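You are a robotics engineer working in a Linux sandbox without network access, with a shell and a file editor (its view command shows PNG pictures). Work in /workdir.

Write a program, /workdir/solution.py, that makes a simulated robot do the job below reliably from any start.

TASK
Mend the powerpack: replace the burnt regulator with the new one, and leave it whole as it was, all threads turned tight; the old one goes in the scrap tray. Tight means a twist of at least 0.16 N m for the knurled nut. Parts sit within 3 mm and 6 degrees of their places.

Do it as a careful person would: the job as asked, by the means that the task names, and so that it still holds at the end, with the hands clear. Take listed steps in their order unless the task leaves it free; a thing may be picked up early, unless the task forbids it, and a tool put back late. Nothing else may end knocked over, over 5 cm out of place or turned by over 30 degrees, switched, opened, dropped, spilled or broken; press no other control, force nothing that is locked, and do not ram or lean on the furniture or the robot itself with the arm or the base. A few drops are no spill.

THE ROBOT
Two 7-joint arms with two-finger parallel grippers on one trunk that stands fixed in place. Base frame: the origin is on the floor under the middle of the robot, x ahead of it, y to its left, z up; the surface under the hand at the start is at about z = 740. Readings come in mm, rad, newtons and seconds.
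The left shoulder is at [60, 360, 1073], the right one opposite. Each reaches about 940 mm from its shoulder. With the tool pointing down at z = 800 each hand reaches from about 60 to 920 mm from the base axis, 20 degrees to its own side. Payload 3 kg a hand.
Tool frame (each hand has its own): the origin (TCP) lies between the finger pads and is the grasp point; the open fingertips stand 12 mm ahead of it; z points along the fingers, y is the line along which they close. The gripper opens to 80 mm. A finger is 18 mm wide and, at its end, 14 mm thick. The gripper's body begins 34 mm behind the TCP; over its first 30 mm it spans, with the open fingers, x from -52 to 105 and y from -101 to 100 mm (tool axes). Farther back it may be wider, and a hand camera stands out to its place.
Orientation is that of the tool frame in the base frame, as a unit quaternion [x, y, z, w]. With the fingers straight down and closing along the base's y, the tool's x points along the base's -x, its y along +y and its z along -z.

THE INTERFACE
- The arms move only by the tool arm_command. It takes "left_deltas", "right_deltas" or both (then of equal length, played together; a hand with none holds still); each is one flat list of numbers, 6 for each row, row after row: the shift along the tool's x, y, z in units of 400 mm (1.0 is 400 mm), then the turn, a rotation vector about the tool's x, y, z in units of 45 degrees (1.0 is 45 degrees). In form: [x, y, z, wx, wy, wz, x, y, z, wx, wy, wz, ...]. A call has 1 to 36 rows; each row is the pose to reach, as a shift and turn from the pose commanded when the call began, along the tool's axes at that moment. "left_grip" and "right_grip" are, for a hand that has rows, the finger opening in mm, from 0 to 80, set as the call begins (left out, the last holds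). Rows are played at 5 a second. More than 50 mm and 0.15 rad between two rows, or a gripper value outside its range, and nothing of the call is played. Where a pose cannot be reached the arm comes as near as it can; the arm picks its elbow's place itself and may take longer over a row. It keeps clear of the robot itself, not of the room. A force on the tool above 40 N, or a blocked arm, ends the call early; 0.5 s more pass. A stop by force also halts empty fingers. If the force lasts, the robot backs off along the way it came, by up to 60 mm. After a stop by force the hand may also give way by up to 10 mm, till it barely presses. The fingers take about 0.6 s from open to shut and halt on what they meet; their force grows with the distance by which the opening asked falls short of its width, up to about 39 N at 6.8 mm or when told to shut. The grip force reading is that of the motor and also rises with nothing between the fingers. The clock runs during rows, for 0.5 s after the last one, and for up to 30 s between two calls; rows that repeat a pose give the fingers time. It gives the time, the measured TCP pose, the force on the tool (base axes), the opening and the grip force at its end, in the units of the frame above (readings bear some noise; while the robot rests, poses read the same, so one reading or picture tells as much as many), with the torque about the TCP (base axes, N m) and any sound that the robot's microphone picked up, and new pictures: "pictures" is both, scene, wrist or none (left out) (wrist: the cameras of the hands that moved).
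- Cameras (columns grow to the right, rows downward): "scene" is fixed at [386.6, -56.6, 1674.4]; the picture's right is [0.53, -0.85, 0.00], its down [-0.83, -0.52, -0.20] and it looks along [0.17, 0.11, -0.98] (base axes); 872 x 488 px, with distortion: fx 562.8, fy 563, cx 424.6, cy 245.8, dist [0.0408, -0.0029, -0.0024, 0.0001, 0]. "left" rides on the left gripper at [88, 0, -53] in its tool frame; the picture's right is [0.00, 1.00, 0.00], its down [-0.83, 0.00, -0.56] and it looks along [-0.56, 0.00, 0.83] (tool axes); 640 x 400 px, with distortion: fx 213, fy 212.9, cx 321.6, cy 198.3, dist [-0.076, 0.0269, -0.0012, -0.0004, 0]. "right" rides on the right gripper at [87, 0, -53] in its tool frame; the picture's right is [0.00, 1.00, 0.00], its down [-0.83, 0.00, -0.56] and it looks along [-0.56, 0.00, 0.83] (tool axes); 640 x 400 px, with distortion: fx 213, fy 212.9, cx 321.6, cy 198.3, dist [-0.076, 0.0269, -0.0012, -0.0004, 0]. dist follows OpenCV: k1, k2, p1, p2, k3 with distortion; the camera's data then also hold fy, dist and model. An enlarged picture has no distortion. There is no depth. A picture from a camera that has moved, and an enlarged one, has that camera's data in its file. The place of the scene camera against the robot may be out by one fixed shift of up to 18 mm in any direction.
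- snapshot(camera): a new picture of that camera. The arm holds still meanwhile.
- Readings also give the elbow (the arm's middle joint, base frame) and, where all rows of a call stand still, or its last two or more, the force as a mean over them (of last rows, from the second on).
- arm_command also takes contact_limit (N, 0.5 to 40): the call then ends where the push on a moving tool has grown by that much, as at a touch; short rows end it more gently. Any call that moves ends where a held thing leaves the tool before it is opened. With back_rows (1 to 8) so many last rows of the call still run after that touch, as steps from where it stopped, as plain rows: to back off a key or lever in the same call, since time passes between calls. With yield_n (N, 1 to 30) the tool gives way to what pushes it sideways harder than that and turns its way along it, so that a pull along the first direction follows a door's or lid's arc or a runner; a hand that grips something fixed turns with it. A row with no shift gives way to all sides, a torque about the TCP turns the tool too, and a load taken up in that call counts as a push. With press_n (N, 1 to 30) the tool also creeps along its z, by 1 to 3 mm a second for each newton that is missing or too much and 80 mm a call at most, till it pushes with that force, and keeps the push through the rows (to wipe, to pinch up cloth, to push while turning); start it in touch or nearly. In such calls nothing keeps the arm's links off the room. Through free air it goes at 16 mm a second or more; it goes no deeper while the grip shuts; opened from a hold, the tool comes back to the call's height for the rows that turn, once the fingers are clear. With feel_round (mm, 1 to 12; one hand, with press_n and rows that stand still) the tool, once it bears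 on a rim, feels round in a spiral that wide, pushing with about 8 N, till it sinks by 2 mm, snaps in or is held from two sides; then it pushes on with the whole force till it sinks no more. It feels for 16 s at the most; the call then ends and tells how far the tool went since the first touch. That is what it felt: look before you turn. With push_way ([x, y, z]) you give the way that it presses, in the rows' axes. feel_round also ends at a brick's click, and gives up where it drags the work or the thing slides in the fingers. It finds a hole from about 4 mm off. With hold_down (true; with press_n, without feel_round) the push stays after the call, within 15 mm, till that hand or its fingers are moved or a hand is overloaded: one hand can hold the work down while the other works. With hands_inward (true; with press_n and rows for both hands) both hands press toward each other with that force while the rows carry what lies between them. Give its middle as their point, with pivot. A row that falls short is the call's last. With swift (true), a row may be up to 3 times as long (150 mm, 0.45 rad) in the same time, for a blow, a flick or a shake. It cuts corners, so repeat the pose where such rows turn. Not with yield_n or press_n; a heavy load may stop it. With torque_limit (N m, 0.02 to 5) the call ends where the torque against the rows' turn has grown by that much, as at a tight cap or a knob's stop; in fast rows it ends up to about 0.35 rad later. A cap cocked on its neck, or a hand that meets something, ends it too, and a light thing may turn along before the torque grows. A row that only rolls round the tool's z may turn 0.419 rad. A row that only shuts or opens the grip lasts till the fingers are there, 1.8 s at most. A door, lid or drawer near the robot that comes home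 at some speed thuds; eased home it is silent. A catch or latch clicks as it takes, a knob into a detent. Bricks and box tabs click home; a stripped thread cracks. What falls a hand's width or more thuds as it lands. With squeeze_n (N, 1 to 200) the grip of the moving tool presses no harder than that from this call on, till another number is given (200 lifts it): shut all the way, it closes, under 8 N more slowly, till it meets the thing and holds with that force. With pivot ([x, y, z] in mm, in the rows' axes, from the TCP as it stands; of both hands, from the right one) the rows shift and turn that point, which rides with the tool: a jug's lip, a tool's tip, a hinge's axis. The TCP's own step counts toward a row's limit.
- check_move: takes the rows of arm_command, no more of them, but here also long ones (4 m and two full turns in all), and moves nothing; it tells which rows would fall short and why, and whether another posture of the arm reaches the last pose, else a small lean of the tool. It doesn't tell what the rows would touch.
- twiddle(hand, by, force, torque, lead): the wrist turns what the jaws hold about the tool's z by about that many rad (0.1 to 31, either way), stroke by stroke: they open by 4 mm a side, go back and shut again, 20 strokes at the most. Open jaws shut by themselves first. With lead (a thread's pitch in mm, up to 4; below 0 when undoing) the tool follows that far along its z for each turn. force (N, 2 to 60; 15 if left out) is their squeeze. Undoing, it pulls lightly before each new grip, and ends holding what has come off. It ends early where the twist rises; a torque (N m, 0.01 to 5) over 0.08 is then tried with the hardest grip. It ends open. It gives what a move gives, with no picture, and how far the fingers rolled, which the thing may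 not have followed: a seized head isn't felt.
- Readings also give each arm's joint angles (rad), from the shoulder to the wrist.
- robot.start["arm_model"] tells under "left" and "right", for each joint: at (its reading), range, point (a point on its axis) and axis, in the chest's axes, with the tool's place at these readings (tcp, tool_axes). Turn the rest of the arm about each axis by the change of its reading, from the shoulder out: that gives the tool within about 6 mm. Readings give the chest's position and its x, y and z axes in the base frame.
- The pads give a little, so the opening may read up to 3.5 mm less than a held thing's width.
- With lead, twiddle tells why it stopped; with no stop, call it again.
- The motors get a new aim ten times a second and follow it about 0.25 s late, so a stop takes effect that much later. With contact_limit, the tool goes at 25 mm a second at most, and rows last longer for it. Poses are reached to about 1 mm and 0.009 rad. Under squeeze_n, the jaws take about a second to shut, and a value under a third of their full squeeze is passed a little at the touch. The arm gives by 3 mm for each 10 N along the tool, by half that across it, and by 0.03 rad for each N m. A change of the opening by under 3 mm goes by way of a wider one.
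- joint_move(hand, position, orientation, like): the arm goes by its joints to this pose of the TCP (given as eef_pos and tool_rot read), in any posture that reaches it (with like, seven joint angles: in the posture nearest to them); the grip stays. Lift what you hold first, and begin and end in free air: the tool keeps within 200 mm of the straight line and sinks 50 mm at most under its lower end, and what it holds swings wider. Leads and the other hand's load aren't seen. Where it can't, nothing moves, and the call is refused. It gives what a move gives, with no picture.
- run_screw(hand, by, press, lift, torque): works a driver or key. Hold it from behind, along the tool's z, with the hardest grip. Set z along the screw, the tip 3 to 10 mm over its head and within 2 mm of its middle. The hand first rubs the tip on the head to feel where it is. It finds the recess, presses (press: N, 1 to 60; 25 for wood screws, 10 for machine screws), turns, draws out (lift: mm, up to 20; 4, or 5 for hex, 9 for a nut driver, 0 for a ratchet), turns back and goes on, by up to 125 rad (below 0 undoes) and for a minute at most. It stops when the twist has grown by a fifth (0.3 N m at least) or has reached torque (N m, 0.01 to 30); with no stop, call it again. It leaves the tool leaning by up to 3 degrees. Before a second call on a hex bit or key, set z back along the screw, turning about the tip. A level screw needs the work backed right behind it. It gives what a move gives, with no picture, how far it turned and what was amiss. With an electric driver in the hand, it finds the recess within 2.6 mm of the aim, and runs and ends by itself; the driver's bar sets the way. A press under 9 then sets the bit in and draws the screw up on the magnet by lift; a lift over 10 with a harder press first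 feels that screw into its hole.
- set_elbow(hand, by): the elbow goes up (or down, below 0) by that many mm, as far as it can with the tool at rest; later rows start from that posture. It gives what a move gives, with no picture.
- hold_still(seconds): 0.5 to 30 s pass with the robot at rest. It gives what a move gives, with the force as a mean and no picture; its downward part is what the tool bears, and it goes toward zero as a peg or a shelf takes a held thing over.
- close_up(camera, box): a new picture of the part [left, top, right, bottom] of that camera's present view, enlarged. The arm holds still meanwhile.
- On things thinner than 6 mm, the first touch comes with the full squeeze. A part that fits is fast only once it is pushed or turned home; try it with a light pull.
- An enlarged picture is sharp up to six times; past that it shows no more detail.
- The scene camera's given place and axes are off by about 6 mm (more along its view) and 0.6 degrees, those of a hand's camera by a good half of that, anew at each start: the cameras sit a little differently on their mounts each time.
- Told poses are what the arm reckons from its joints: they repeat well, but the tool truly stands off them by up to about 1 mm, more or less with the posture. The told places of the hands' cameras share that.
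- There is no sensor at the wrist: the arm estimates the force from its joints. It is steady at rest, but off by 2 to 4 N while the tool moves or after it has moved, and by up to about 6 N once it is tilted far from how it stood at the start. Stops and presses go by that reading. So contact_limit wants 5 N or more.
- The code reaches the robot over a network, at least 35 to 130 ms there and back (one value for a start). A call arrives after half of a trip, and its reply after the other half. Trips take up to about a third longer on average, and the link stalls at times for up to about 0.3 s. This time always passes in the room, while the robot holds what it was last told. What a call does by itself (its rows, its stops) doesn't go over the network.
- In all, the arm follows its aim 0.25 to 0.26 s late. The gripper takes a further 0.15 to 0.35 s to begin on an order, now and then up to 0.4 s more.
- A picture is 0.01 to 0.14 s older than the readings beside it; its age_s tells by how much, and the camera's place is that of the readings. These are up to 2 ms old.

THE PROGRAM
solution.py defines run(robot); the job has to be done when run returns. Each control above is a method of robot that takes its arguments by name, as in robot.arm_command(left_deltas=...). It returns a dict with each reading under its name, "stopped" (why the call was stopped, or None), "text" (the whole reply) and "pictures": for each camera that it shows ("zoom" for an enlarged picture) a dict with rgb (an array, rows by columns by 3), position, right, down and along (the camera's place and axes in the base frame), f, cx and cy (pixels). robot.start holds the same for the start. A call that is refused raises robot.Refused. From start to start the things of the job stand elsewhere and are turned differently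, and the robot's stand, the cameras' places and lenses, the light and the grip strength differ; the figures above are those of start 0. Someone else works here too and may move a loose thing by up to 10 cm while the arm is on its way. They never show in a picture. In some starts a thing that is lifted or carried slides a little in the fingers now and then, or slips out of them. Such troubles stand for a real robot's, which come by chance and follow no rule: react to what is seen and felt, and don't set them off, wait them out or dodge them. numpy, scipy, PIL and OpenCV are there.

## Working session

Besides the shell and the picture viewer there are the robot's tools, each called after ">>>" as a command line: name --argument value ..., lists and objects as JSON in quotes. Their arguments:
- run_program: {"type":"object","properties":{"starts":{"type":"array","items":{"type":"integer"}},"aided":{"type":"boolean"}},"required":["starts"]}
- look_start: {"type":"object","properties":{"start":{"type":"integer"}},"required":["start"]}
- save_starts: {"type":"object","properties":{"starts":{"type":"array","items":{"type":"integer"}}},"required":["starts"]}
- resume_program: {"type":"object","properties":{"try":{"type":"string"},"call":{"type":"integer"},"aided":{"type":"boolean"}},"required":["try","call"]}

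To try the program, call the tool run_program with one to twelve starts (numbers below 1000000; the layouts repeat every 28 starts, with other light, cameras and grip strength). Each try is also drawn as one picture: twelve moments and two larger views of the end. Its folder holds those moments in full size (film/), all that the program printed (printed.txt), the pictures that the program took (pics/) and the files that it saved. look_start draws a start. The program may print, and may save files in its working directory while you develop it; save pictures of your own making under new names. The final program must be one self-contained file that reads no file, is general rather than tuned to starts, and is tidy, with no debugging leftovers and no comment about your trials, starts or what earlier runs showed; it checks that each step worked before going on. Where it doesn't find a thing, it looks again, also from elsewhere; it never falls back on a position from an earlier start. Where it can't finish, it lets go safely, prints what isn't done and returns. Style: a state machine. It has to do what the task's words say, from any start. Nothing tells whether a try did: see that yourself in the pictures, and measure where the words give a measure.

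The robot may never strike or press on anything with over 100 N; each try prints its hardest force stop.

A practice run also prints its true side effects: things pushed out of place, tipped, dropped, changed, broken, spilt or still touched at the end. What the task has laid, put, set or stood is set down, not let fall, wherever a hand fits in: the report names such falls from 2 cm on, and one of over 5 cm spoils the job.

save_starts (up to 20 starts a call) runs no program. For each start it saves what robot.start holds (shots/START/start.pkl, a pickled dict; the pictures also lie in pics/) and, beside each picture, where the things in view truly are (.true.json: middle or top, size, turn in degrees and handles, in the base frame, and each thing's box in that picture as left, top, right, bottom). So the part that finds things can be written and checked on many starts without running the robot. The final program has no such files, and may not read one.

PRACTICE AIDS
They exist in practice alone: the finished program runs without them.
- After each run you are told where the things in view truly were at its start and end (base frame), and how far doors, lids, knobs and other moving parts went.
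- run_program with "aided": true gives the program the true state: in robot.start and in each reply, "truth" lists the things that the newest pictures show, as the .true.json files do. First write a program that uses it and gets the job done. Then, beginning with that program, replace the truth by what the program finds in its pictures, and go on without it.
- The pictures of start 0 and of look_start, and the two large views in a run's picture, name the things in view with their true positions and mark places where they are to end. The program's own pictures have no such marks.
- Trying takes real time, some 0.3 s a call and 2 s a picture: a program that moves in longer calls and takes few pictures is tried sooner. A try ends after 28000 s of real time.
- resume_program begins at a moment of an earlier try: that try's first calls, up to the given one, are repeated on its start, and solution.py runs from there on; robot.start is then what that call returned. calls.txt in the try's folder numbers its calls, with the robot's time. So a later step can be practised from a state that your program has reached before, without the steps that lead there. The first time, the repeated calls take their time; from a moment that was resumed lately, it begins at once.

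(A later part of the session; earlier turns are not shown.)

```bash
cd /workdir; grep -n "START_NUT" runs/036_start263/log.txt | head -2; awk '/===== FIT_COVER/{f=1} f' runs/036_start263/log.txt | cut -c1-260 | tail -62 | head -50
```

```text
285: 350.8 #257 ===== START_NUT turns 6.00 real 572
 350.8 #257 ===== START_NUT turns 6.00 real 572
 350.8 #257 plan knurled nut left turn 15 lean 0 skew 0 cost 19 RELAY [576 -174 740]
 355.3 #258   r 14 {} [344.0 -239.6 1118.9] yaw 160 F [0.3 0.9 1.5] Tz -0.05 gap 48.6 0.1 J[0.2 -0.8 0.2 2.7 0.1 1.3 0.6] E[-114 -382 1348]   
 357.0 #259   r 2 {} [305.6 -269.6 1150.5] yaw 150 F [-0.3 0.6 0.6] Tz -0.07 gap 48.6 0.1 J[0.1 -1.0 0.1 2.7 0.1 1.5 0.7] E[-159 -380 1314]   
 362.1 #260   l 19 {'left_grip': 32.0} [754.3 170.0 843.7] yaw 151 F [-1.7 -0.4 1.6] Tz 0.02 gap 32.3 0.0 J[2.7 -1.2 -2.1 1.4 -1.0 1.2 0.2] E[367 425 1163]   
 362.1 #261 glance knurled nut share 0.91/45  m23 step [-0.2 -0.5 0.1] -0.0 ERR [0.1 0.3 0.2] yaw 0.0 tilt 0.0/0  
 363.8 #262   l 5 {} [754.8 167.8 774.9] yaw 151 F [-1.5 -0.6 2.0] Tz -0.04 gap 32.3 0.2 J[2.8 -1.3 -2.2 1.4 -1.1 1.1 0.2] E[377 417 1125]   
 363.8 #263 glance knurled nut share 0.91/46  m23 step [0.2 0.4 -0.1] 0.0 ERR [0.3 0.6 0.1] yaw 0.0 tilt 0.0/0  
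 365.6 #264   l 6 {'contact_limit': 8} [755.2 168.2 753.0] yaw 151 F [-1.3 -0.6 1.3] Tz 0.02 gap 32.3 0.0 J[2.8 -1.3 -2.2 1.3 -1.1 1.1 0.2] E[380 414 1112]   
 366.8 #265   l 1 {'squeeze_n': 25, 'left_grip': 0.0} [755.2 168.1 752.8] yaw 151 F [-1.9 -0.2 1.3] Tz 0.00 gap 23.0 24.2 J[2.8 -1.3 -2.2 1.3 -1.1 1.1 0.2] E[380 414 1112]   
 367.8 #266   l 2 {'contact_limit': 12} [754.8 168.3 759.1] yaw 151 F [-1.0 -0.8 1.3] Tz -0.05 gap 23.0 24.7 J[2.8 -1.3 -2.2 1.3 -1.1 1.1 0.2] E[379 415 1116]   
 370.1 #267   l 5 {} [754.5 168.1 848.2] yaw 151 F [-1.2 -0.5 2.0] Tz 0.04 gap 23.0 23.9 J[2.7 -1.2 -2.1 1.4 -1.0 1.2 0.2] E[367 425 1162]   
 370.1 #268 load knurled nut share 0.79/38 step [-0.0 0.1 -1.8] [0.0 -0.1 -0.0] ERR [-1.5 1.1 0.6] yaw 0.0 tilt 0.4/0
 372.1 #269   l 7 {} [678.4 27.5 978.8] yaw 152 F [-0.3 0.7 -0.2] Tz 0.05 gap 23.0 24.2 J[2.8 -1.0 -2.0 1.5 -0.9 1.3 0.4] E[347 371 1228]   
 372.1 #269 REFUSED joint_move it found no way there; nothing moved
 373.5 #270   l 9 {} [650.2 -28.5 942.2] yaw 147 F [-0.8 0.2 2.5] Tz 0.07 gap 23.0 24.2 J[2.9 -1.4 -1.6 1.4 -1.4 1.6 0.6] E[383 368 1124]   
 373.5 #270 !!!!! SETBACK the left arm stopped on its way: out of reach
 374.8 #271   l 3 {} [678.2 26.9 979.4] yaw 152 F [-1.0 -0.2 1.3] Tz 0.00 gap 23.0 24.1 J[2.8 -1.4 -1.5 1.4 -1.4 1.6 0.6] E[377 396 1142]   
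 374.8 #271 REFUSED joint_move it found no way there; nothing moved
 376.2 #272   l 9 {} [641.7 -34.6 935.8] yaw 145 F [-0.1 0.5 1.3] Tz 0.05 gap 23.0 24.3 J[2.9 -1.4 -1.6 1.5 -1.4 1.6 0.6] E[383 369 1122]   
 376.2 #272 !!!!! SETBACK the left arm stopped on its way: out of reach
 377.5 #273   l 3 {} [678.2 26.0 980.0] yaw 152 F [-0.6 0.1 1.5] Tz -0.09 gap 23.0 24.6 J[2.8 -1.4 -1.5 1.4 -1.4 1.6 0.6] E[377 395 1144]   
 377.5 #273 REFUSED joint_move it found no way there; nothing moved
 378.9 #274   l 9 {} [642.2 -33.7 937.5] yaw 145 F [-2.1 0.5 0.8] Tz 0.03 gap 23.0 24.7 J[2.9 -1.4 -1.6 1.4 -1.4 1.6 0.6] E[382 367 1128]   
 378.9 #274 !!!!! SETBACK the left arm stopped on its way: out of reach
 380.2 #275   l 3 {} [678.6 26.6 979.4] yaw 152 F [-1.3 -0.2 1.7] Tz -0.08 gap 23.0 24.5 J[2.8 -1.4 -1.5 1.4 -1.4 1.6 0.6] E[377 396 1144]   
 380.2 #275 REFUSED joint_move it found no way there; nothing moved
 381.6 #276   l 9 {} [641.8 -35.2 935.4] yaw 145 F [0.6 0.1 1.2] Tz -0.03 gap 23.0 24.6 J[2.9 -1.4 -1.6 1.5 -1.4 1.5 0.6] E[381 367 1134]   
 381.6 #276 !!!!! SETBACK the left arm stopped on its way: out of reach
 382.9 #277   l 3 {} [678.3 26.6 980.6] yaw 151 F [-0.9 -0.3 1.4] Tz 0.08 gap 23.0 24.5 J[2.8 -1.3 -1.6 1.4 -1.3 1.6 0.5] E[374 396 1154]   
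 382.9 #277 REFUSED joint_move it found no way there; nothing moved
 384.1 #278   l 9 {} [642.4 -34.1 937.5] yaw 145 F [-0.6 -0.4 1.6] Tz 0.06 gap 23.0 24.3 J[2.9 -1.4 -1.6 1.5 -1.4 1.6 0.6] E[381 368 1130]   
 384.1 #278 !!!!! SETBACK the left arm stopped on its way: out of reach
 385.4 #279   l 3 {} [679.6 26.7 979.6] yaw 151 F [-1.4 -0.9 0.7] Tz 0.15 gap 23.0 24.3 J[2.8 -1.3 -1.6 1.4 -1.3 1.6 0.5] E[376 393 1150]   
 385.4 #279 REFUSED joint_move it found no way there; nothing moved
 386.7 #280   l 9 {} [644.0 -32.5 938.1] yaw 145 F [-1.2 0.6 2.3] Tz -0.11 gap 23.0 24.6 J[2.9 -1.4 -1.6 1.4 -1.4 1.6 0.6] E[381 367 1131]   
 386.7 #280 !!!!! SETBACK the left arm stopped on its way: out of reach
 388.0 #281   l 3 {} [678.8 26.4 979.4] yaw 151 F [-0.8 0.1 0.5] Tz -0.04 gap 23.0 24.1 J[2.8 -1.3 -1.6 1.4 -1.3 1.6 0.5] E[375 395 1151]   
 388.0 #281 REFUSED joint_move it found no way there; nothing moved
 389.6 #282   l 9 {} [641.7 -34.8 936.0] yaw 144 F [-1.5 -0.2 0.9] Tz 0.06 gap 23.0 24.4 J[2.9 -1.4 -1.6 1.5 -1.4 1.6 0.6] E[383 369 1123]   
 389.6 #282 !!!!! SETBACK the left arm stopped on its way: out of reach
 390.8 #283   l 3 {} [678.7 26.6 980.0] yaw 152 F [-1.3 -0.2 1.0] Tz 0.04 gap 23.0 24.3 J[2.8 -1.4 -1.5 1.4 -1.4 1.6 0.6] E[377 396 1144]   
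 390.8 #283 REFUSED joint_move it found no way there; nothing moved
 392.0 #284   l 9 {} [643.0 -32.8 937.3] yaw 145 F [-0.3 0.3 0.8] Tz 0.03 gap 23.0 24.4 J[2.9 -1.4 -1.6 1.4 -1.4 1.6 0.6] E[382 368 1124]   
 392.0 #284 !!!!! SETBACK the left arm stopped on its way: out of reach
 393.3 #285   l 3 {} [677.7 26.3 980.5] yaw 151 F [-1.7 -0.5 0.2] Tz 0.03 gap 23.0 24.8 J[2.8 -1.4 -1.5 1.4 -1.4 1.6 0.6] E[377 396 1145]   
 393.3 #285 REFUSED joint_move it found no way there; nothing moved
 394.7 #286   l 9 {} [641.9 -34.6 938.1] yaw 145 F [-0.4 -0.5 1.6] Tz -0.03 gap 23.0 24.4 J[2.9 -1.4 -1.6 1.5 -1.4 1.6 0.6] E[382 368 1125]   
 394.7 #286 !!!!! SETBACK the left arm stopped on its way: out of reach
 396.0 #287   l 3 {} [679.0 26.5 979.6] yaw 151 F [-1.2 -0.7 1.4] Tz 0.12 gap 23.0 24.8 J[2.8 -1.3 -1.5 1.4 -1.4 1.6 0.6] E[377 395 1145]   
```

```bash
cd /workdir; awk '/===== FIT_NEW/{f=1} f' runs/036_start267/log.txt | grep -v "^ *[0-9.]* #[0-9]*   [lr] .*[0-9]\]  *$" | cut -c1-250 | head -120
```

```text
 228.3 #166 ===== FIT_NEW turns 6.00 real 400
 228.3 #166 plan new regulator right turn 0 lean 0 skew 0 cost 3  [662 -116 760]
 237.7 #169 glance powerpack base share 0.93/122  m65 step [0.3 0.2 0.3] -0.1 ERR [-0.4 -0.4 -0.5] yaw 0.4 tilt 0.2/0  
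 239.4 #171 glance new regulator share 1.00/75  m45 step [0.6 0.3 -0.1] 0.1 ERR [-0.5 -0.1 0.1] yaw -0.0 tilt 0.1/0  
 241.1 #173 glance new regulator share 1.00/75  m45 step [0.8 -0.2 0.0] -0.0 ERR [0.3 -0.3 0.1] yaw -0.1 tilt 0.1/0  
 248.2 #177   r 5 {} [608.2 -14.7 852.9] yaw -167 F [-0.2 -1.0 0.7] Tz 0.08 gap 13.2 0.0 J[0.2 0.6 0.4 1.8 -0.3 0.8 0.6] E[296 -280 1284]  STOP stopped in row 5 (right hand): the held thing left the tool; the commanded pose is now the 
 248.2 #177 !!!!! SETBACK the right arm stopped lifting the new regulator: stopped in row 5 (right hand): the held thing left the tool; the commanded pose is now the measured one
 248.2 #177 ===== FIT_NEW turns 6.00 real 422
 248.2 #179 examine new regulator share 0.92/38 merit 20 tilt 90 at [604.0 -6.5 758.1] TRUE 90 [604.0, -7.0, 757.0]
 248.2 #179 spot new regulator 0.92/20[602 1 758] ERR [-2.1 8.2 18.1] yaw -179.7 tilt 90.2/90
 252.3 #181 examine new regulator share 0.68/38 merit 10 tilt 88 at [605.1 -5.5 753.0] TRUE 90 [604.0, -7.0, 757.0]
 252.3 #181 TIP new regulator [52.0 16.0 34.0] right turn -90 lean -20 by 65 left 25 cost 14 [590 15 748]
 260.1 #184   SET_ELBOW right [605.1 -5.2 849.8] J[0.1 0.6 0.4 1.9 0.2 0.6 -1.5] E[298 -292 1286]  []
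 260.1 #185 glance new regulator share 0.75/92  m29 step [-1.4 -1.2 -0.1] 0.8 MID [0.4 0.0 -0.1] tilt 0.2/90  
 261.6 #187 glance new regulator share 0.82/92  m33 step [-0.3 0.8 0.0] -0.1 MID [0.1 0.8 -0.1] tilt 0.3/90  
 268.4 #192 load new regulator share 0.81/80 step [-0.1 0.0 -0.8] [0.0 0.3 0.2] MID [0.4 0.2 -0.2] tilt 0.1/90
 271.7 #195 load new regulator share 0.81/80 step [-0.0 -0.0 0.1] [-0.0 -0.3 0.0] MID [0.2 -0.5 0.2] tilt 65.6/25
 276.2 #197 load new regulator share 0.78/80 step [0.1 0.0 -0.1] [-0.0 0.0 -0.1] MID [0.5 -0.3 -0.0] tilt 64.9/25
 278.7 #198   r 8 {'contact_limit': 6} [583.3 40.1 759.4] yaw -76 F [-3.7 -1.8 1.5] Tz 0.32 gap 51.8 20.3 J[0.9 1.1 -0.1 1.3 -0.6 1.4 -0.7] E[269 -123 1154]  STOP stopped in row 8 (right hand): the force on the tool changed by as much as was asked; t
 278.7 #198 lower new regulator height -0.7 off [0.0 0.6 -0.6 0.1 -0.1 -0.1]
 282.9 #203 examine new regulator share 1.00/86 merit 52 tilt 1 at [586.8 27.9 747.9] TRUE 0 [587.0, 27.0, 748.0]
 282.9 #203 spot new regulator 1.00/52[587 28 740] ERR [-0.2 1.0 -0.1] yaw -0.5 tilt 0.6/0
 288.6 #205 examine new regulator share 0.91/92 merit 47 tilt 0 at [586.7 27.3 748.1] TRUE 0 [587.0, 27.0, 748.0]
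 288.6 #206 glance new regulator share 1.00/67  m40 step [-0.1 -0.1 0.3] 0.0 ERR [-0.4 0.2 0.3] yaw -0.3 tilt 0.2/0  
 288.6 #206 plan new regulator right turn 0 lean 0 skew 0 cost 0  [662 -116 761]
 292.9 #208 glance powerpack base share 0.94/122  m65 step [-0.1 -0.4 0.2] -0.0 ERR [-0.4 -0.8 -0.2] yaw 0.4 tilt 0.2/0  
 294.8 #210 glance new regulator share 1.00/75  m45 step [-0.4 0.5 0.2] 0.0 ERR [-0.8 0.6 0.2] yaw -0.3 tilt 0.0/0  
 296.6 #212 glance new regulator share 1.00/75  m45 step [0.5 -0.6 -0.1] -0.0 ERR [-0.3 0.1 0.2] yaw -0.4 tilt 0.2/0  
 303.3 #216   r 5 {} [586.2 27.1 852.7] yaw -165 F [-1.3 0.4 0.1] Tz 0.11 gap 13.2 0.1 J[0.7 0.6 -0.1 1.8 0.1 0.7 0.3] E[252 -207 1288]  STOP stopped in row 5 (right hand): the held thing left the tool; the commanded pose is now the 
 303.3 #216 !!!!! SETBACK the right arm stopped lifting the new regulator: stopped in row 5 (right hand): the held thing left the tool; the commanded pose is now the measured one
 303.3 #218 glance heat sink share 0.99/92  m54 step [-3.6 2.8 0.0] -7.0 ERR [-0.5 0.8 0.0] yaw -0.5 tilt 0.0/0  
 303.3 #218 spot heat sink 0.99/54[498 -30 740] ERR [-0.5 0.8 0.0] yaw -0.5 tilt 0.0/0
 303.3 #219 spot cover NOTHING
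 306.2 #221 spot cover NOTHING
 309.5 #224 glance cover share 1.00/132  m79 step [2.7 -0.3 -0.1] 0.3 ERR [-0.2 -0.5 -0.1] yaw 0.4 tilt 0.1/0  
 309.5 #224 spot cover 1.00/79[590 -211 740] ERR [-0.2 -0.5 -0.1] yaw 0.4 tilt 0.1/0
 309.5 #226 glance knurled nut share 0.30/47 NONE m-7 step [2.6 1.9 -0.0] 0.0 ERR [109.4 -164.5 -0.0] yaw 0.0 tilt 0.0/0  
 309.5 #227 glance knurled nut share 0.72/46  m15 step [-1.6 0.6 -0.0] 0.0 ERR [-1.0 -0.4 -0.0] yaw 0.0 tilt 0.0/0  
 309.5 #228 glance knurled nut share 0.30/47 NONE m-10 step [8.4 -6.2 -0.0] -0.0 ERR [40.9 -128.1 -0.0] yaw 0.0 tilt 0.0/0  
 309.5 #228 spot knurled nut 0.72/15[668 72 740] ERR [-1.0 -0.4 -0.0] yaw 0.0 tilt 0.0/0
 309.5 #229 spot scrap tray NOTHING
 313.0 #232 glance scrap tray share 0.88/26  m13 step [9.0 11.1 -0.2] -0.2 ERR [-1.2 -0.4 -0.2] yaw -0.2 tilt 0.0/0  
 313.0 #232 spot scrap tray 0.88/13[823 159 740] ERR [-1.2 -0.4 -0.2] yaw -0.2 tilt 0.0/0
 313.0 #232 ===== FIT_NEW turns 6.00 real 527
 313.0 #234 examine new regulator share 1.00/86 merit 52 tilt 0 at [590.5 29.9 749.3] TRUE 0 [591.0, 30.0, 748.0]
 313.0 #234 spot new regulator 1.00/52[591 30 741] ERR [-0.5 -0.1 1.3] yaw -0.2 tilt 0.1/0
 317.1 #236 examine new regulator share 0.93/92 merit 49 tilt 0 at [591.0 30.1 748.0] TRUE 0 [591.0, 30.0, 748.0]
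 317.1 #237 glance new regulator share 1.00/67  m40 step [-0.1 -0.1 0.2] 0.0 ERR [-0.1 0.0 0.2] yaw -0.1 tilt 0.2/0  
 317.1 #237 plan new regulator right turn 0 lean 0 skew 0 cost 0  [662 -116 761]
 321.2 #239 glance powerpack base share 0.93/122  m65 step [0.0 0.1 -0.1] 0.0 ERR [-0.4 -0.7 -0.3] yaw 0.4 tilt 0.2/0  
 323.2 #241 glance new regulator share 1.00/75  m45 step [-0.2 0.1 0.1] 0.0 ERR [-0.3 0.1 0.1] yaw -0.1 tilt 0.1/0  
 325.7 #243 glance new regulator share 1.00/75  m45 step [0.4 -0.2 0.1] -0.0 ERR [0.1 -0.1 0.1] yaw -0.1 tilt 0.1/0  
 332.3 #248 load new regulator share 1.00/61 step [0.4 0.1 0.5] [0.3 0.1 -0.0] ERR [-0.8 0.0 -0.2] yaw -0.2 tilt 0.2/0
 335.9 #249   r 6 {} [663.3 -115.2 853.6] yaw -150 F [-2.0 0.1 -0.6] Tz 0.11 gap 0.3 0.3 J[0.4 0.6 -0.0 1.8 0.0 0.7 -0.2] E[284 -262 1290]  STOP stopped in row 6 (right hand): the held thing left the tool; the commanded pose is now the 
 335.9 #249 !!!!! SETBACK the right arm stopped on its way: stopped in row 6 (right hand): the held thing left the tool; the commanded pose is now the measured one
 335.9 #251 glance heat sink share 0.27/113 NONE m-16 step [0.3 3.8 -0.1] -7.2 ERR [143.5 -244.3 -0.1] yaw -90.7 tilt 0.1/0  
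 335.9 #252 glance heat sink share 0.90/87  m43 step [5.6 -5.6 0.4] -7.2 ERR [4.5 5.1 0.4] yaw -0.7 tilt 0.0/0  
 335.9 #252 spot heat sink 0.90/43[503 -26 740] ERR [4.5 5.1 0.4] yaw -0.7 tilt 0.0/0
 335.9 #253 spot cover NOTHING
 338.2 #254   r 8 {} [663.0 -114.7 853.7] yaw -150 F [-2.4 0.0 0.4] Tz 0.15 gap 0.3 0.0 J[0.4 0.6 -0.0 1.8 0.0 0.7 -0.2] E[284 -262 1289]  STOP stopped in row 1 (right hand): the held thing left the tool; the commanded pose is now the 
 338.2 #254 !!!!! SETBACK the right arm stopped on its way: stopped in row 1 (right hand): the held thing left the tool; the commanded pose is now the measured one
 338.2 #256 glance heat sink share 0.27/113 NONE m-16 step [0.2 3.7 0.0] -7.1 ERR [143.4 -244.3 0.0] yaw -90.6 tilt 0.1/0  
 338.2 #257 glance heat sink share 0.91/86  m41 step [3.2 -3.2 0.4] -7.2 ERR [4.2 5.4 0.4] yaw -0.7 tilt 0.1/0  
 338.2 #257 spot heat sink 0.91/41[503 -26 740] ERR [4.2 5.4 0.4] yaw -0.7 tilt 0.1/0
 338.2 #259 glance knurled nut share 0.72/46  m15 step [-0.6 -2.7 0.0] 0.0 ERR [0.0 0.5 0.0] yaw 0.0 tilt 0.0/0  
 338.2 #260 glance knurled nut share 0.39/28 NONE m-4 step [-12.1 -3.4 -0.0] -0.0 ERR [-153.6 27.3 -0.0] yaw 0.0 tilt 0.0/0  
 338.2 #261 glance knurled nut share 0.40/47 NONE m-6 step [-7.9 1.8 -0.1] 0.0 ERR [73.5 -177.3 -0.1] yaw 0.0 tilt 0.0/0  
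 338.2 #261 spot knurled nut 0.72/15[669 73 740] ERR [0.0 0.5 0.0] yaw 0.0 tilt 0.0/0
 338.2 #263 glance scrap tray share 0.46/13 NONE m1 step [19.4 -1.2 0.0] 2.9 ERR [-3.5 -0.0 0.0] yaw 2.9 tilt 0.0/0  
 338.2 #264 glance scrap tray share 0.90/10 NONE m2 step [-0.1 -0.1 -0.0] -0.2 ERR [23.7 47.8 -0.0] yaw -0.1 tilt 0.0/0  
 338.2 #264 spot scrap tray NOTHING
 342.3 #267 glance scrap tray share 0.84/25  m11 step [8.5 11.2 -0.0] -0.0 ERR [-1.6 -0.3 -0.0] yaw -0.0 tilt 0.0/0  
 342.3 #267 spot scrap tray 0.84/11[822 159 740] ERR [-1.6 -0.3 -0.0] yaw -0.0 tilt 0.0/0
 342.3 #267 ===== FIT_NEW turns 6.00 real 580
 342.3 #269 examine new regulator share 0.90/92 merit 46 tilt 1 at [718.4 -233.2 746.8] TRUE 0 [719.0, -232.0, 748.0]
 342.3 #269 spot new regulator 0.90/46[718 -233 739] ERR [-0.7 -1.3 -1.2] yaw -0.6 tilt 0.9/0
 356.8 #273 examine new regulator share 0.93/92 merit 49 tilt 0 at [718.9 -231.7 747.8] TRUE 0 [719.0, -232.0, 748.0]
 356.8 #274 glance new regulator share 1.00/72  m43 step [0.0 0.1 0.1] -0.1 ERR [-0.1 0.4 -0.2] yaw -0.0 tilt 0.1/0  
 356.8 #274 !!!!! SETBACK no hand can move the new regulator from where it lies
 356.8 #276 glance new regulator share 1.00/72  m43 step [0.2 0.7 -0.1] -4.5 ERR [-0.2 0.4 -0.1] yaw 0.1 tilt 0.0/0  
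 356.8 #276 spot new regulator 1.00/43[719 -232 740] ERR [-0.2 0.4 -0.1] yaw 0.1 tilt 0.0/0
 356.8 #278 glance heat sink share 0.09/102 NONE m-33 step [-2.3 13.6 -0.0] -7.5 ERR [397.6 -32.7 -0.0] yaw -16.0 tilt 0.0/0  
 356.8 #279 glance heat sink share 0.17/102 NONE m-25 step [7.4 -3.0 0.0] 0.7 ERR [333.0 -26.0 0.0] yaw 74.7 tilt 0.0/0  
 356.8 #280 glance heat sink share 0.16/102 NONE m-30 step [3.8 -11.9 -0.0] -21.3 ERR [216.9 -24.4 -0.0] yaw 0.2 tilt 0.0/0  
 356.8 #280 spot heat sink NOTHING
 362.9 #283 glance heat sink share 0.98/124  m69 step [-1.6 0.5 -0.1] 0.6 ERR [-0.6 0.6 -0.1] yaw -0.4 tilt 0.1/0  
 362.9 #283 spot heat sink 0.98/69[498 -30 740] ERR [-0.6 0.6 -0.1] yaw -0.4 tilt 0.1/0
 362.9 #285 glance knurled nut share 0.89/45  m22 step [-1.2 1.9 0.1] 0.0 ERR [-0.6 0.9 0.1] yaw 0.0 tilt 0.0/0  
 362.9 #285 spot knurled nut 0.89/22[668 73 740] ERR [-0.6 0.9 0.1] yaw 0.0 tilt 0.0/0
 362.9 #287 glance scrap tray share 0.82/44  m18 step [-2.4 1.6 0.6] 0.0 ERR [-1.9 0.7 0.6] yaw 0.0 tilt 0.2/0  
 362.9 #287 spot scrap tray 0.82/18[822 160 741] ERR [-1.9 0.7 0.6] yaw 0.0 tilt 0.2/0
 362.9 #287 ===== FIT_NEW turns 6.00 real 616
 362.9 #287 !!!!! SETBACK no hand can move the new regulator from where it lies
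 362.9 #289 glance new regulator share 1.00/67  m40 step [4.1 -2.8 -0.1] -4.4 ERR [-0.5 1.2 -0.1] yaw 0.2 tilt 0.1/0  
 362.9 #289 spot new regulator 1.00/40[718 -231 740] ERR [-0.5 1.2 -0.1] yaw 0.2 tilt 0.1/0
 362.9 #291 glance heat sink share 0.95/124  m67 step [-1.7 0.5 -0.1] 0.6 ERR [-0.7 0.6 -0.1] yaw -0.4 tilt 0.1/0  
 362.9 #291 spot heat sink 0.95/67[498 -30 740] ERR [-0.7 0.6 -0.1] yaw -0.4 tilt 0.1/0
 362.9 #293 glance knurled nut share 0.87/45  m21 step [0.9 -0.2 0.1] 0.0 ERR [-0.6 0.9 0.1] yaw 0.0 tilt 0.0/0  
 362.9 #293 spot knurled nut 0.87/21[668 73 740] ERR [-0.6 0.9 0.1] yaw 0.0 tilt 0.0/0
 362.9 #295 glance scrap tray share 0.84/44  m19 step [-2.3 1.7 0.6] -0.0 ERR [-1.9 0.8 0.6] yaw 0.0 tilt 0.2/0  
 362.9 #295 spot scrap tray 0.84/19[822 160 741] ERR [-1.9 0.8 0.6] yaw 0.0 tilt 0.2/0
 362.9 #295 ===== FIT_NEW turns 6.00 real 624
 362.9 #295 !!!!! SETBACK no hand can move the new regulator from where it lies
 362.9 #297 glance new regulator share 1.00/67  m40 step [6.3 -9.2 -0.1] 18.1 ERR [-0.4 1.1 -0.1] yaw 0.2 tilt 0.1/0  
 362.9 #297 spot new regulator 1.00/40[719 -231 740] ERR [-0.4 1.1 -0.1] yaw 0.2 tilt 0.1/0
 362.9 #299 glance heat sink share 0.95/124  m67 step [-1.7 0.5 -0.1] 0.6 ERR [-0.7 0.6 -0.1] yaw -0.3 tilt 0.1/0  
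 362.9 #299 spot heat sink 0.95/67[498 -30 740] ERR [-0.7 0.6 -0.1] yaw -0.3 tilt 0.1/0
 362.9 #301 glance knurled nut share 0.89/45  m22 step [-1.3 1.9 0.1] 0.0 ERR [-0.6 0.9 0.1] yaw 0.0 tilt 0.0/0  
 362.9 #301 spot knurled nut 0.89/22[668 73 740] ERR [-0.6 0.9 0.1] yaw 0.0 tilt 0.0/0
 362.9 #303 glance scrap tray share 0.89/44  m20 step [-2.4 1.7 0.6] 0.0 ERR [-1.9 0.8 0.6] yaw 0.1 tilt 0.2/0  
 362.9 #303 spot scrap tray 0.89/20[822 160 741] ERR [-1.9 0.8 0.6] yaw 0.1 tilt 0.2/0
 362.9 #303 ===== FIT_NEW turns 6.00 real 632
 362.9 #303 !!!!! SETBACK no hand can move the new regulator from where it lies
 362.9 #305 glance new regulator share 1.00/67  m40 step [6.3 -4.9 -0.1] -4.4 ERR [-0.5 1.2 -0.1] yaw 0.2 tilt 0.1/0  
 362.9 #305 spot new regulator 1.00/40[719 -231 740] ERR [-0.5 1.2 -0.1] yaw 0.2 tilt 0.1/0
 362.9 #307 glance heat sink share 0.97/124  m68 step [-1.7 0.5 -0.1] 0.6 ERR [-0.7 0.6 -0.1] yaw -0.4 tilt 0.1/0  
 362.9 #307 spot heat sink 0.97/68[498 -30 740] ERR [-0.7 0.6 -0.1] yaw -0.4 tilt 0.1/0
 362.9 #309 glance knurled nut share 0.87/45  m21 step [0.9 -0.3 0.1] 0.0 ERR [-0.6 0.9 0.1] yaw 0.0 tilt 0.0/0  
 362.9 #309 spot knurled nut 0.87/21[668 73 740] ERR [-0.6 0.9 0.1] yaw 0.0 tilt 0.0/0
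 362.9 #311 glance scrap tray share 0.86/44  m20 step [-2.3 1.7 0.6] -0.0 ERR [-1.9 0.8 0.6] yaw 0.0 tilt 0.2/0  
```

```bash
cd /workdir; grep -E "^ *[0-9.]+ #[0-9]+ +(l |JOINT|SET_ELBOW|REFUSED)|=====" runs/036_start263/log.txt | awk '{print}' | sed -E 's/F \[[^]]*\] Tz [^ ]+ gap [^ ]+ [^ ]+//' | cut -c1-200 | awk 'NR<400' | grep -nE "=====|JOINT|SET_ELBOW|REFUSED|l (1[0-9]|[5-9]|2[0-9]|3[0-9]) " | head -80; grep -c JOINT_MOVE runs/03[2-6]*/log.txt | awk -F: '{s+=$2} END{print s}'; grep -h "JOINT_MOVE\|REFUSED" runs/03[0-6]*/log.txt | cut -c1-170 | grep -v "no way" | head -50;  grep -c "no way" runs/0*/log.txt | grep -v ":0"
```

```text
1:   0.0 #0 ===== SURVEY turns 0.00 real 0
2:   0.0 #8 ===== MAKE_ROOM turns 0.00 real 14
3:   0.0 #8 ===== UNDO_NUT turns 0.00 real 14
4:  11.4 #10   l 20 {'left_grip': 32.0} [641.6 53.0 914.6] yaw 20  J[0.1 0.5 0.4 1.8 -0.3 0.9 -2.2] E[281 296 1304]   
7:  16.3 #16   l 6 {'contact_limit': 8} [647.5 19.1 819.3] yaw -4  J[0.2 0.8 0.4 1.7 -0.4 0.8 -2.5] E[326 281 1245]   
9:  19.4 #18   l 7 {} [647.3 20.3 819.9] yaw 151  J[0.6 0.7 -0.1 1.7 0.1 0.7 -0.0] E[286 210 1255]   
11:  23.0 #20   l 7 {} [647.3 19.7 818.5] yaw -5  J[0.2 0.8 0.4 1.7 -0.4 0.8 -2.5] E[326 281 1245]   
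14:  26.8 #23   l 7 {} [647.3 20.4 820.1] yaw 151  J[0.6 0.7 -0.1 1.7 0.1 0.7 -0.0] E[288 214 1255]   
16:  29.7 #25   l 7 {} [647.0 19.3 819.6] yaw -5  J[0.2 0.8 0.4 1.7 -0.4 0.8 -2.5] E[326 280 1245]   
19:  33.6 #28   l 7 {} [647.6 20.1 821.1] yaw 151  J[0.6 0.7 -0.1 1.7 0.1 0.7 -0.0] E[286 210 1255]   
21:  37.0 #30   l 7 {} [647.2 19.6 820.4] yaw -5  J[0.2 0.8 0.4 1.7 -0.4 0.8 -2.5] E[325 280 1246]   
24:  40.8 #33   l 7 {} [647.2 20.3 821.2] yaw 151  J[0.6 0.7 -0.1 1.7 0.1 0.7 -0.0] E[286 211 1255]   
26:  44.4 #35   l 7 {} [647.6 19.4 819.9] yaw -5  J[0.2 0.8 0.4 1.7 -0.4 0.8 -2.5] E[326 281 1245]   
29:  48.2 #38   l 7 {} [647.2 20.1 821.1] yaw 151  J[0.6 0.7 -0.1 1.7 0.1 0.7 -0.0] E[286 211 1255]   
31:  52.4 #40   l 7 {} [647.9 19.9 820.9] yaw -4  J[0.2 0.8 0.4 1.7 -0.4 0.8 -2.5] E[326 281 1246]   
34:  56.2 #43   l 7 {} [647.2 20.3 821.4] yaw 151  J[0.6 0.7 -0.1 1.7 0.1 0.7 -0.0] E[286 211 1256]   
36:  59.3 #45   l 7 {} [647.7 20.2 821.5] yaw -4  J[0.2 0.8 0.4 1.7 -0.4 0.8 -2.5] E[325 281 1246]   
39:  63.4 #48   l 7 {} [647.6 20.3 822.0] yaw 151  J[0.6 0.7 -0.1 1.7 0.1 0.7 -0.0] E[286 211 1256]   
41:  66.9 #50   l 7 {} [647.1 19.3 822.0] yaw -4  J[0.2 0.8 0.4 1.7 -0.4 0.8 -2.5] E[325 281 1246]   
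44:  71.0 #53   l 7 {} [647.6 20.1 822.3] yaw 151  J[0.6 0.7 -0.1 1.7 0.1 0.7 -0.0] E[286 211 1256]   
46:  74.3 #55   l 7 {} [647.3 19.8 822.1] yaw -5  J[0.2 0.8 0.4 1.7 -0.4 0.8 -2.5] E[326 282 1247]   
49:  78.4 #58   l 7 {} [648.0 19.9 823.9] yaw 151  J[0.6 0.7 -0.1 1.7 0.1 0.7 -0.0] E[286 211 1256]   
51:  81.3 #60   l 7 {} [647.0 19.2 822.6] yaw -4  J[0.2 0.8 0.4 1.7 -0.4 0.8 -2.5] E[325 281 1247]   
54:  85.4 #63   l 7 {} [647.8 20.4 823.6] yaw 151  J[0.6 0.7 -0.1 1.7 0.1 0.7 -0.0] E[286 211 1256]   
56:  88.8 #65   l 7 {} [647.5 20.0 823.0] yaw -4  J[0.2 0.8 0.4 1.7 -0.4 0.8 -2.5] E[325 281 1246]   
59:  92.9 #68   l 7 {} [647.7 20.0 824.2] yaw 151  J[0.6 0.7 -0.1 1.7 0.1 0.7 -0.0] E[286 212 1257]   
63:  97.5 #72   l 7 {} [647.0 19.8 823.6] yaw -5  J[0.2 0.8 0.4 1.7 -0.4 0.8 -2.5] E[325 282 1247]   
66: 101.6 #75   l 7 {} [647.6 20.1 824.2] yaw 151  J[0.6 0.7 -0.1 1.7 0.1 0.7 -0.0] E[286 212 1257]   
70: 106.2 #79   l 7 {} [647.3 18.6 824.0] yaw -5  J[0.2 0.8 0.4 1.7 -0.4 0.8 -2.5] E[325 282 1247]   
73: 110.3 #82   l 7 {} [647.6 20.4 824.9] yaw 151  J[0.6 0.7 -0.1 1.7 0.1 0.7 -0.0] E[286 213 1257]   
77: 114.9 #86   l 7 {} [647.2 19.4 824.3] yaw -5  J[0.2 0.8 0.4 1.7 -0.4 0.8 -2.5] E[325 282 1247]   
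80: 118.9 #89   l 7 {} [648.0 20.2 826.0] yaw 151  J[0.6 0.7 -0.1 1.7 0.1 0.8 -0.0] E[286 213 1257]   
84: 123.8 #93   l 7 {} [647.1 19.8 824.5] yaw -5  J[0.2 0.8 0.4 1.7 -0.4 0.8 -2.5] E[325 283 1247]   
87: 127.9 #96   l 7 {} [648.3 19.9 825.6] yaw 151  J[0.6 0.7 -0.1 1.7 0.1 0.8 -0.0] E[286 213 1257]   
92: 133.6 #102   l 7 {} [754.5 165.4 850.6] yaw 136  J[0.3 0.8 -0.1 1.5 0.1 0.9 -0.5] E[330 277 1237]   
93: 138.1 #104   l 19 {'contact_limit': 8} [755.0 166.0 761.8] yaw 136  J[0.3 1.0 -0.0 1.4 0.1 0.8 -0.5] E[353 271 1187]   
94: 140.5 #106   l 8 {'contact_limit': 6} [755.1 166.0 754.7] yaw 136  J[0.3 1.0 -0.0 1.4 0.1 0.7 -0.5] E[354 271 1183]  STOP stopped in row 8 (left hand): the force on the tool changed by as much as was
98: 144.8 #110 ===== LIFT_COVER turns 6.00 real 266
99: 148.3 #111   l 13 {'left_grip': 49.0} [609.3 -28.8 888.6] yaw -127  J[0.9 0.6 -0.3 1.7 0.2 0.9 1.4] E[235 185 1286]   
101: 151.7 #115   l 6 {'contact_limit': 8} [610.2 -27.9 819.1] yaw -127  J[0.9 0.7 -0.3 1.7 0.3 0.7 1.4] E[252 167 1254]   
105: 159.1 #120   l 12 {} [559.4 -146.2 902.7] yaw 143  J[0.8 0.7 0.0 1.5 -0.0 0.9 0.1] E[244 173 1267]   
106: 163.6 #122   l 19 {'contact_limit': 8} [559.8 -146.0 812.8] yaw 143  J[0.8 0.8 -0.0 1.5 0.0 0.8 0.1] E[260 152 1226]   
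107: 166.2 #124   l 8 {'contact_limit': 6} [560.1 -146.0 807.0] yaw 143  J[0.8 0.8 -0.0 1.5 0.0 0.8 0.1] E[262 151 1222]  STOP stopped in row 8 (left hand): the force on the tool changed by as much as was
111: 169.7 #128 ===== LIFT_SINK turns 6.00 real 303
112: 175.1 #129   l 19 {} [307.0 272.5 1149.0] yaw -150  J[0.5 -1.0 -0.1 2.7 -0.1 1.5 1.0] E[-124 480 1314]   
113: 199.3 #148 ===== SCRAP_OLD turns 6.00 real 348
114: 210.2 #151   l 20 {'left_grip': 43.0} [610.5 -28.8 848.9] yaw 53  J[0.8 0.7 -0.2 1.7 0.2 0.8 -1.7] E[253 187 1271]   
116: 213.8 #156   l 6 {'contact_limit': 8} [611.0 -27.6 779.2] yaw 53  J[0.8 0.8 -0.2 1.7 0.2 0.7 -1.7] E[272 171 1234]   
118: 216.7 #158   l 6 {'contact_limit': 12} [610.4 -28.0 807.3] yaw 53  J[0.8 0.7 -0.2 1.7 0.2 0.7 -1.7] E[265 177 1250]   
120: 221.9 #161   l 13 {} [838.5 113.8 863.2] yaw 133  J[0.6 1.0 -0.4 1.3 0.6 0.5 -0.8] E[328 209 1183]   
122: 227.2 #165   l 18 {'contact_limit': 8} [838.9 113.7 779.0] yaw 133  J[0.6 1.2 -0.4 1.2 0.6 0.4 -0.8] E[345 211 1130]   
123: 230.1 #167   l 8 {'contact_limit': 6} [838.7 113.7 773.2] yaw 133  J[0.6 1.2 -0.4 1.2 0.6 0.4 -0.8] E[346 212 1125]  STOP stopped in row 8 (left hand): the force on the tool changed by as much as was
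127: 233.8 #172 ===== FIT_NEW turns 6.00 real 402
128: 238.2 #173   l 17 {'left_grip': 61.0} [779.7 55.5 848.4] yaw 35  J[0.6 1.0 -0.2 1.2 0.0 0.9 -2.1] E[329 211 1182]   
129: 239.9 #175   l 5 {} [780.5 56.0 782.2] yaw 35  J[0.6 1.1 -0.2 1.1 0.1 0.8 -2.1] E[339 205 1141]   
130: 241.8 #177   l 6 {'contact_limit': 8} [780.9 55.8 759.1] yaw 35  J[0.6 1.2 -0.2 1.1 0.0 0.8 -2.1] E[343 205 1125]   
133: 246.6 #180   l 5 {} [780.5 54.2 855.2] yaw 35  J[0.6 1.0 -0.2 1.2 0.1 0.9 -2.1] E[327 207 1183]   
134: 248.8 #182   l 6 {} [800.5 233.8 854.1] yaw 50  J[0.4 0.9 -0.3 1.4 0.1 0.8 -2.1] E[337 262 1216]   
135: 253.3 #184   l 19 {'contact_limit': 8} [800.4 232.8 765.1] yaw 50  J[0.4 1.0 -0.3 1.3 0.1 0.7 -2.1] E[357 261 1166]   
136: 256.0 #186   l 8 {'contact_limit': 6} [800.4 232.8 759.2] yaw 50  J[0.4 1.0 -0.3 1.3 0.1 0.7 -2.1] E[359 261 1161]  STOP stopped in row 8 (left hand): the force on the tool changed by as much as was 
140: 265.2 #191   l 22 {'left_grip': 43.0} [633.8 4.1 849.2] yaw -149  J[1.1 0.8 -0.7 1.7 0.6 0.9 0.7] E[227 139 1246]   
142: 269.6 #194   l 12 {'left_grip': 43.0} [800.4 232.1 847.0] yaw 140  J[0.5 1.0 -0.5 1.3 0.5 1.0 -0.7] E[344 251 1191]   
143: 271.3 #196   l 5 {} [799.4 232.3 780.9] yaw 140  J[0.5 1.1 -0.4 1.2 0.5 0.9 -0.7] E[356 251 1156]   
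144: 273.2 #198   l 6 {'contact_limit': 8} [799.7 232.4 757.8] yaw 140  J[0.4 1.1 -0.4 1.2 0.5 0.9 -0.7] E[361 253 1139]   
147: 277.3 #201   l 5 {} [799.2 233.0 853.0] yaw 140  J[0.5 1.0 -0.5 1.2 0.4 1.0 -0.7] E[343 251 1193]   
148: 280.4 #203   l 12 {} [611.5 -27.4 853.4] yaw -128  J[1.2 0.8 -0.7 1.7 0.7 0.9 1.1] E[204 122 1244]   
149: 283.5 #206   l 11 {'contact_limit': 8} [611.3 -27.8 806.9] yaw -127  J[1.2 0.9 -0.7 1.7 0.7 0.8 1.1] E[215 113 1221]   
150: 288.6 #208   l 22 {'contact_limit': 9} [611.8 -27.7 779.1] yaw -127  J[1.2 0.9 -0.6 1.6 0.7 0.8 1.1] E[222 110 1206]   
154: 292.6 #213 ===== FIT_SINK turns 6.00 real 488
155: 297.1 #214   l 18 {} [304.6 271.9 1147.2] yaw -150  J[1.2 -1.2 -0.5 2.6 -0.5 1.6 1.4] E[-11 619 1259]   
156: 323.7 #236 ===== FIT_COVER turns 6.00 real 533
157: 350.8 #257 ===== START_NUT turns 6.00 real 572
158: 362.1 #260   l 19 {'left_grip': 32.0} [754.3 170.0 843.7] yaw 151  J[2.7 -1.2 -2.1 1.4 -1.0 1.2 0.2] E[367 425 1163]   
159: 363.8 #262   l 5 {} [754.8 167.8 774.9] yaw 151  J[2.8 -1.3 -2.2 1.4 -1.1 1.1 0.2] E[377 417 1125]   
160: 365.6 #264   l 6 {'contact_limit': 8} [755.2 168.2 753.0] yaw 151  J[2.8 -1.3 -2.2 1.3 -1.1 1.1 0.2] E[380 414 1112]   
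163: 370.1 #267   l 5 {} [754.5 168.1 848.2] yaw 151  J[2.7 -1.2 -2.1 1.4 -1.0 1.2 0.2] E[367 425 1162]   
164: 372.1 #269   l 7 {} [678.4 27.5 978.8] yaw 152  J[2.8 -1.0 -2.0 1.5 -0.9 1.3 0.4] E[347 371 1228]   
165: 372.1 #269 REFUSED joint_move it found no way there; nothing moved
166: 373.5 #270   l 9 {} [650.2 -28.5 942.2] yaw 147  J[2.9 -1.4 -1.6 1.4 -1.4 1.6 0.6] E[383 368 1124]   
168: 374.8 #271 REFUSED joint_move it found no way there; nothing moved
20
 434.9 #288   JOINT_MOVE right [558.6 -411.7 980.2] J[-0.6 -0.0 0.5 2.3 0.0 0.8 -0.0] E[137 -365 1390]  []
 526.1 #354   JOINT_MOVE right [546.5 -357.4 979.5] J[0.7 -0.1 -0.7 2.4 -0.1 0.8 0.1] E[124 -377 1393]  ['stops so far: 2']
 629.5 #463   JOINT_MOVE right [640.5 58.0 980.1] J[0.6 0.6 0.0 1.4 0.0 1.1 -0.0] E[261 -215 1286]  []
 166.7 #114   JOINT_MOVE right [671.0 17.9 979.7] J[0.5 0.6 0.0 1.4 -0.0 1.1 0.0] E[274 -231 1284]  []
 499.8 #355   JOINT_MOVE right [671.8 16.0 980.2] J[0.5 0.6 0.0 1.4 -0.0 1.1 0.0] E[274 -231 1284]  []
1503.7 #999   JOINT_MOVE left [679.8 23.2 979.6] J[0.5 0.6 -0.0 1.5 0.0 1.1 -0.0] E[270 244 1294]  []
1638.3 #1090   JOINT_MOVE left [680.5 22.0 979.1] J[0.5 0.6 -0.0 1.5 0.0 1.1 -0.0] E[271 243 1293]  []
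1831.7 #1219   JOINT_MOVE right [670.9 16.7 981.3] J[0.5 0.6 0.0 1.4 -0.0 1.1 0.0] E[274 -232 1284]  []
 184.8 #127   JOINT_MOVE right [605.9 92.3 979.2] J[0.8 0.6 -0.1 1.5 0.1 1.1 -0.0] E[242 -196 1290]  []
 251.8 #193   JOINT_MOVE right [550.2 -367.4 980.8] J[-0.1 -0.1 0.1 2.4 0.0 0.8 -0.0] E[127 -360 1393]  []
 392.3 #282   JOINT_MOVE right [641.1 54.5 979.5] J[0.6 0.6 0.0 1.4 -0.0 1.1 0.0] E[261 -217 1287]  []
 287.2 #211   JOINT_MOVE left [645.1 60.0 980.0] J[0.5 0.4 -0.0 1.7 0.0 1.0 -0.0] E[241 265 1328]  []
 251.2 #192   JOINT_MOVE right [553.8 -361.8 981.3] J[-0.1 -0.0 0.1 2.4 0.0 0.8 0.0] E[130 -359 1392]  []
 311.4 #242   JOINT_MOVE left [581.0 131.8 980.5] J[0.2 0.2 0.2 2.1 -0.0 0.9 0.0] E[187 314 1370]  []
 483.1 #379   JOINT_MOVE right [546.7 -409.3 979.4] J[-0.2 -0.0 0.1 2.4 0.0 0.8 0.0] E[127 -366 1393]  []
 507.1 #394   JOINT_MOVE right [547.2 -409.4 981.0] J[-0.1 -0.0 0.0 2.4 0.0 0.8 -0.0] E[127 -367 1393]  []
 554.8 #425   JOINT_MOVE right [547.3 -409.4 979.6] J[-0.1 -0.0 -0.0 2.4 -0.0 0.8 0.0] E[127 -367 1392]  []
 596.8 #456   JOINT_MOVE right [547.7 -409.4 981.2] J[-0.0 -0.1 -0.1 2.4 -0.0 0.8 0.0] E[126 -368 1393]  []
 628.4 #479   JOINT_MOVE right [548.1 -409.2 979.4] J[-0.1 -0.0 0.0 2.4 0.0 0.8 -0.0] E[128 -366 1392]  []
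 363.7 #263   JOINT_MOVE left [607.8 94.7 980.2] J[0.4 0.3 0.0 1.9 -0.0 0.9 0.0] E[209 289 1355]  []
runs/036_start263/log.txt:12
```

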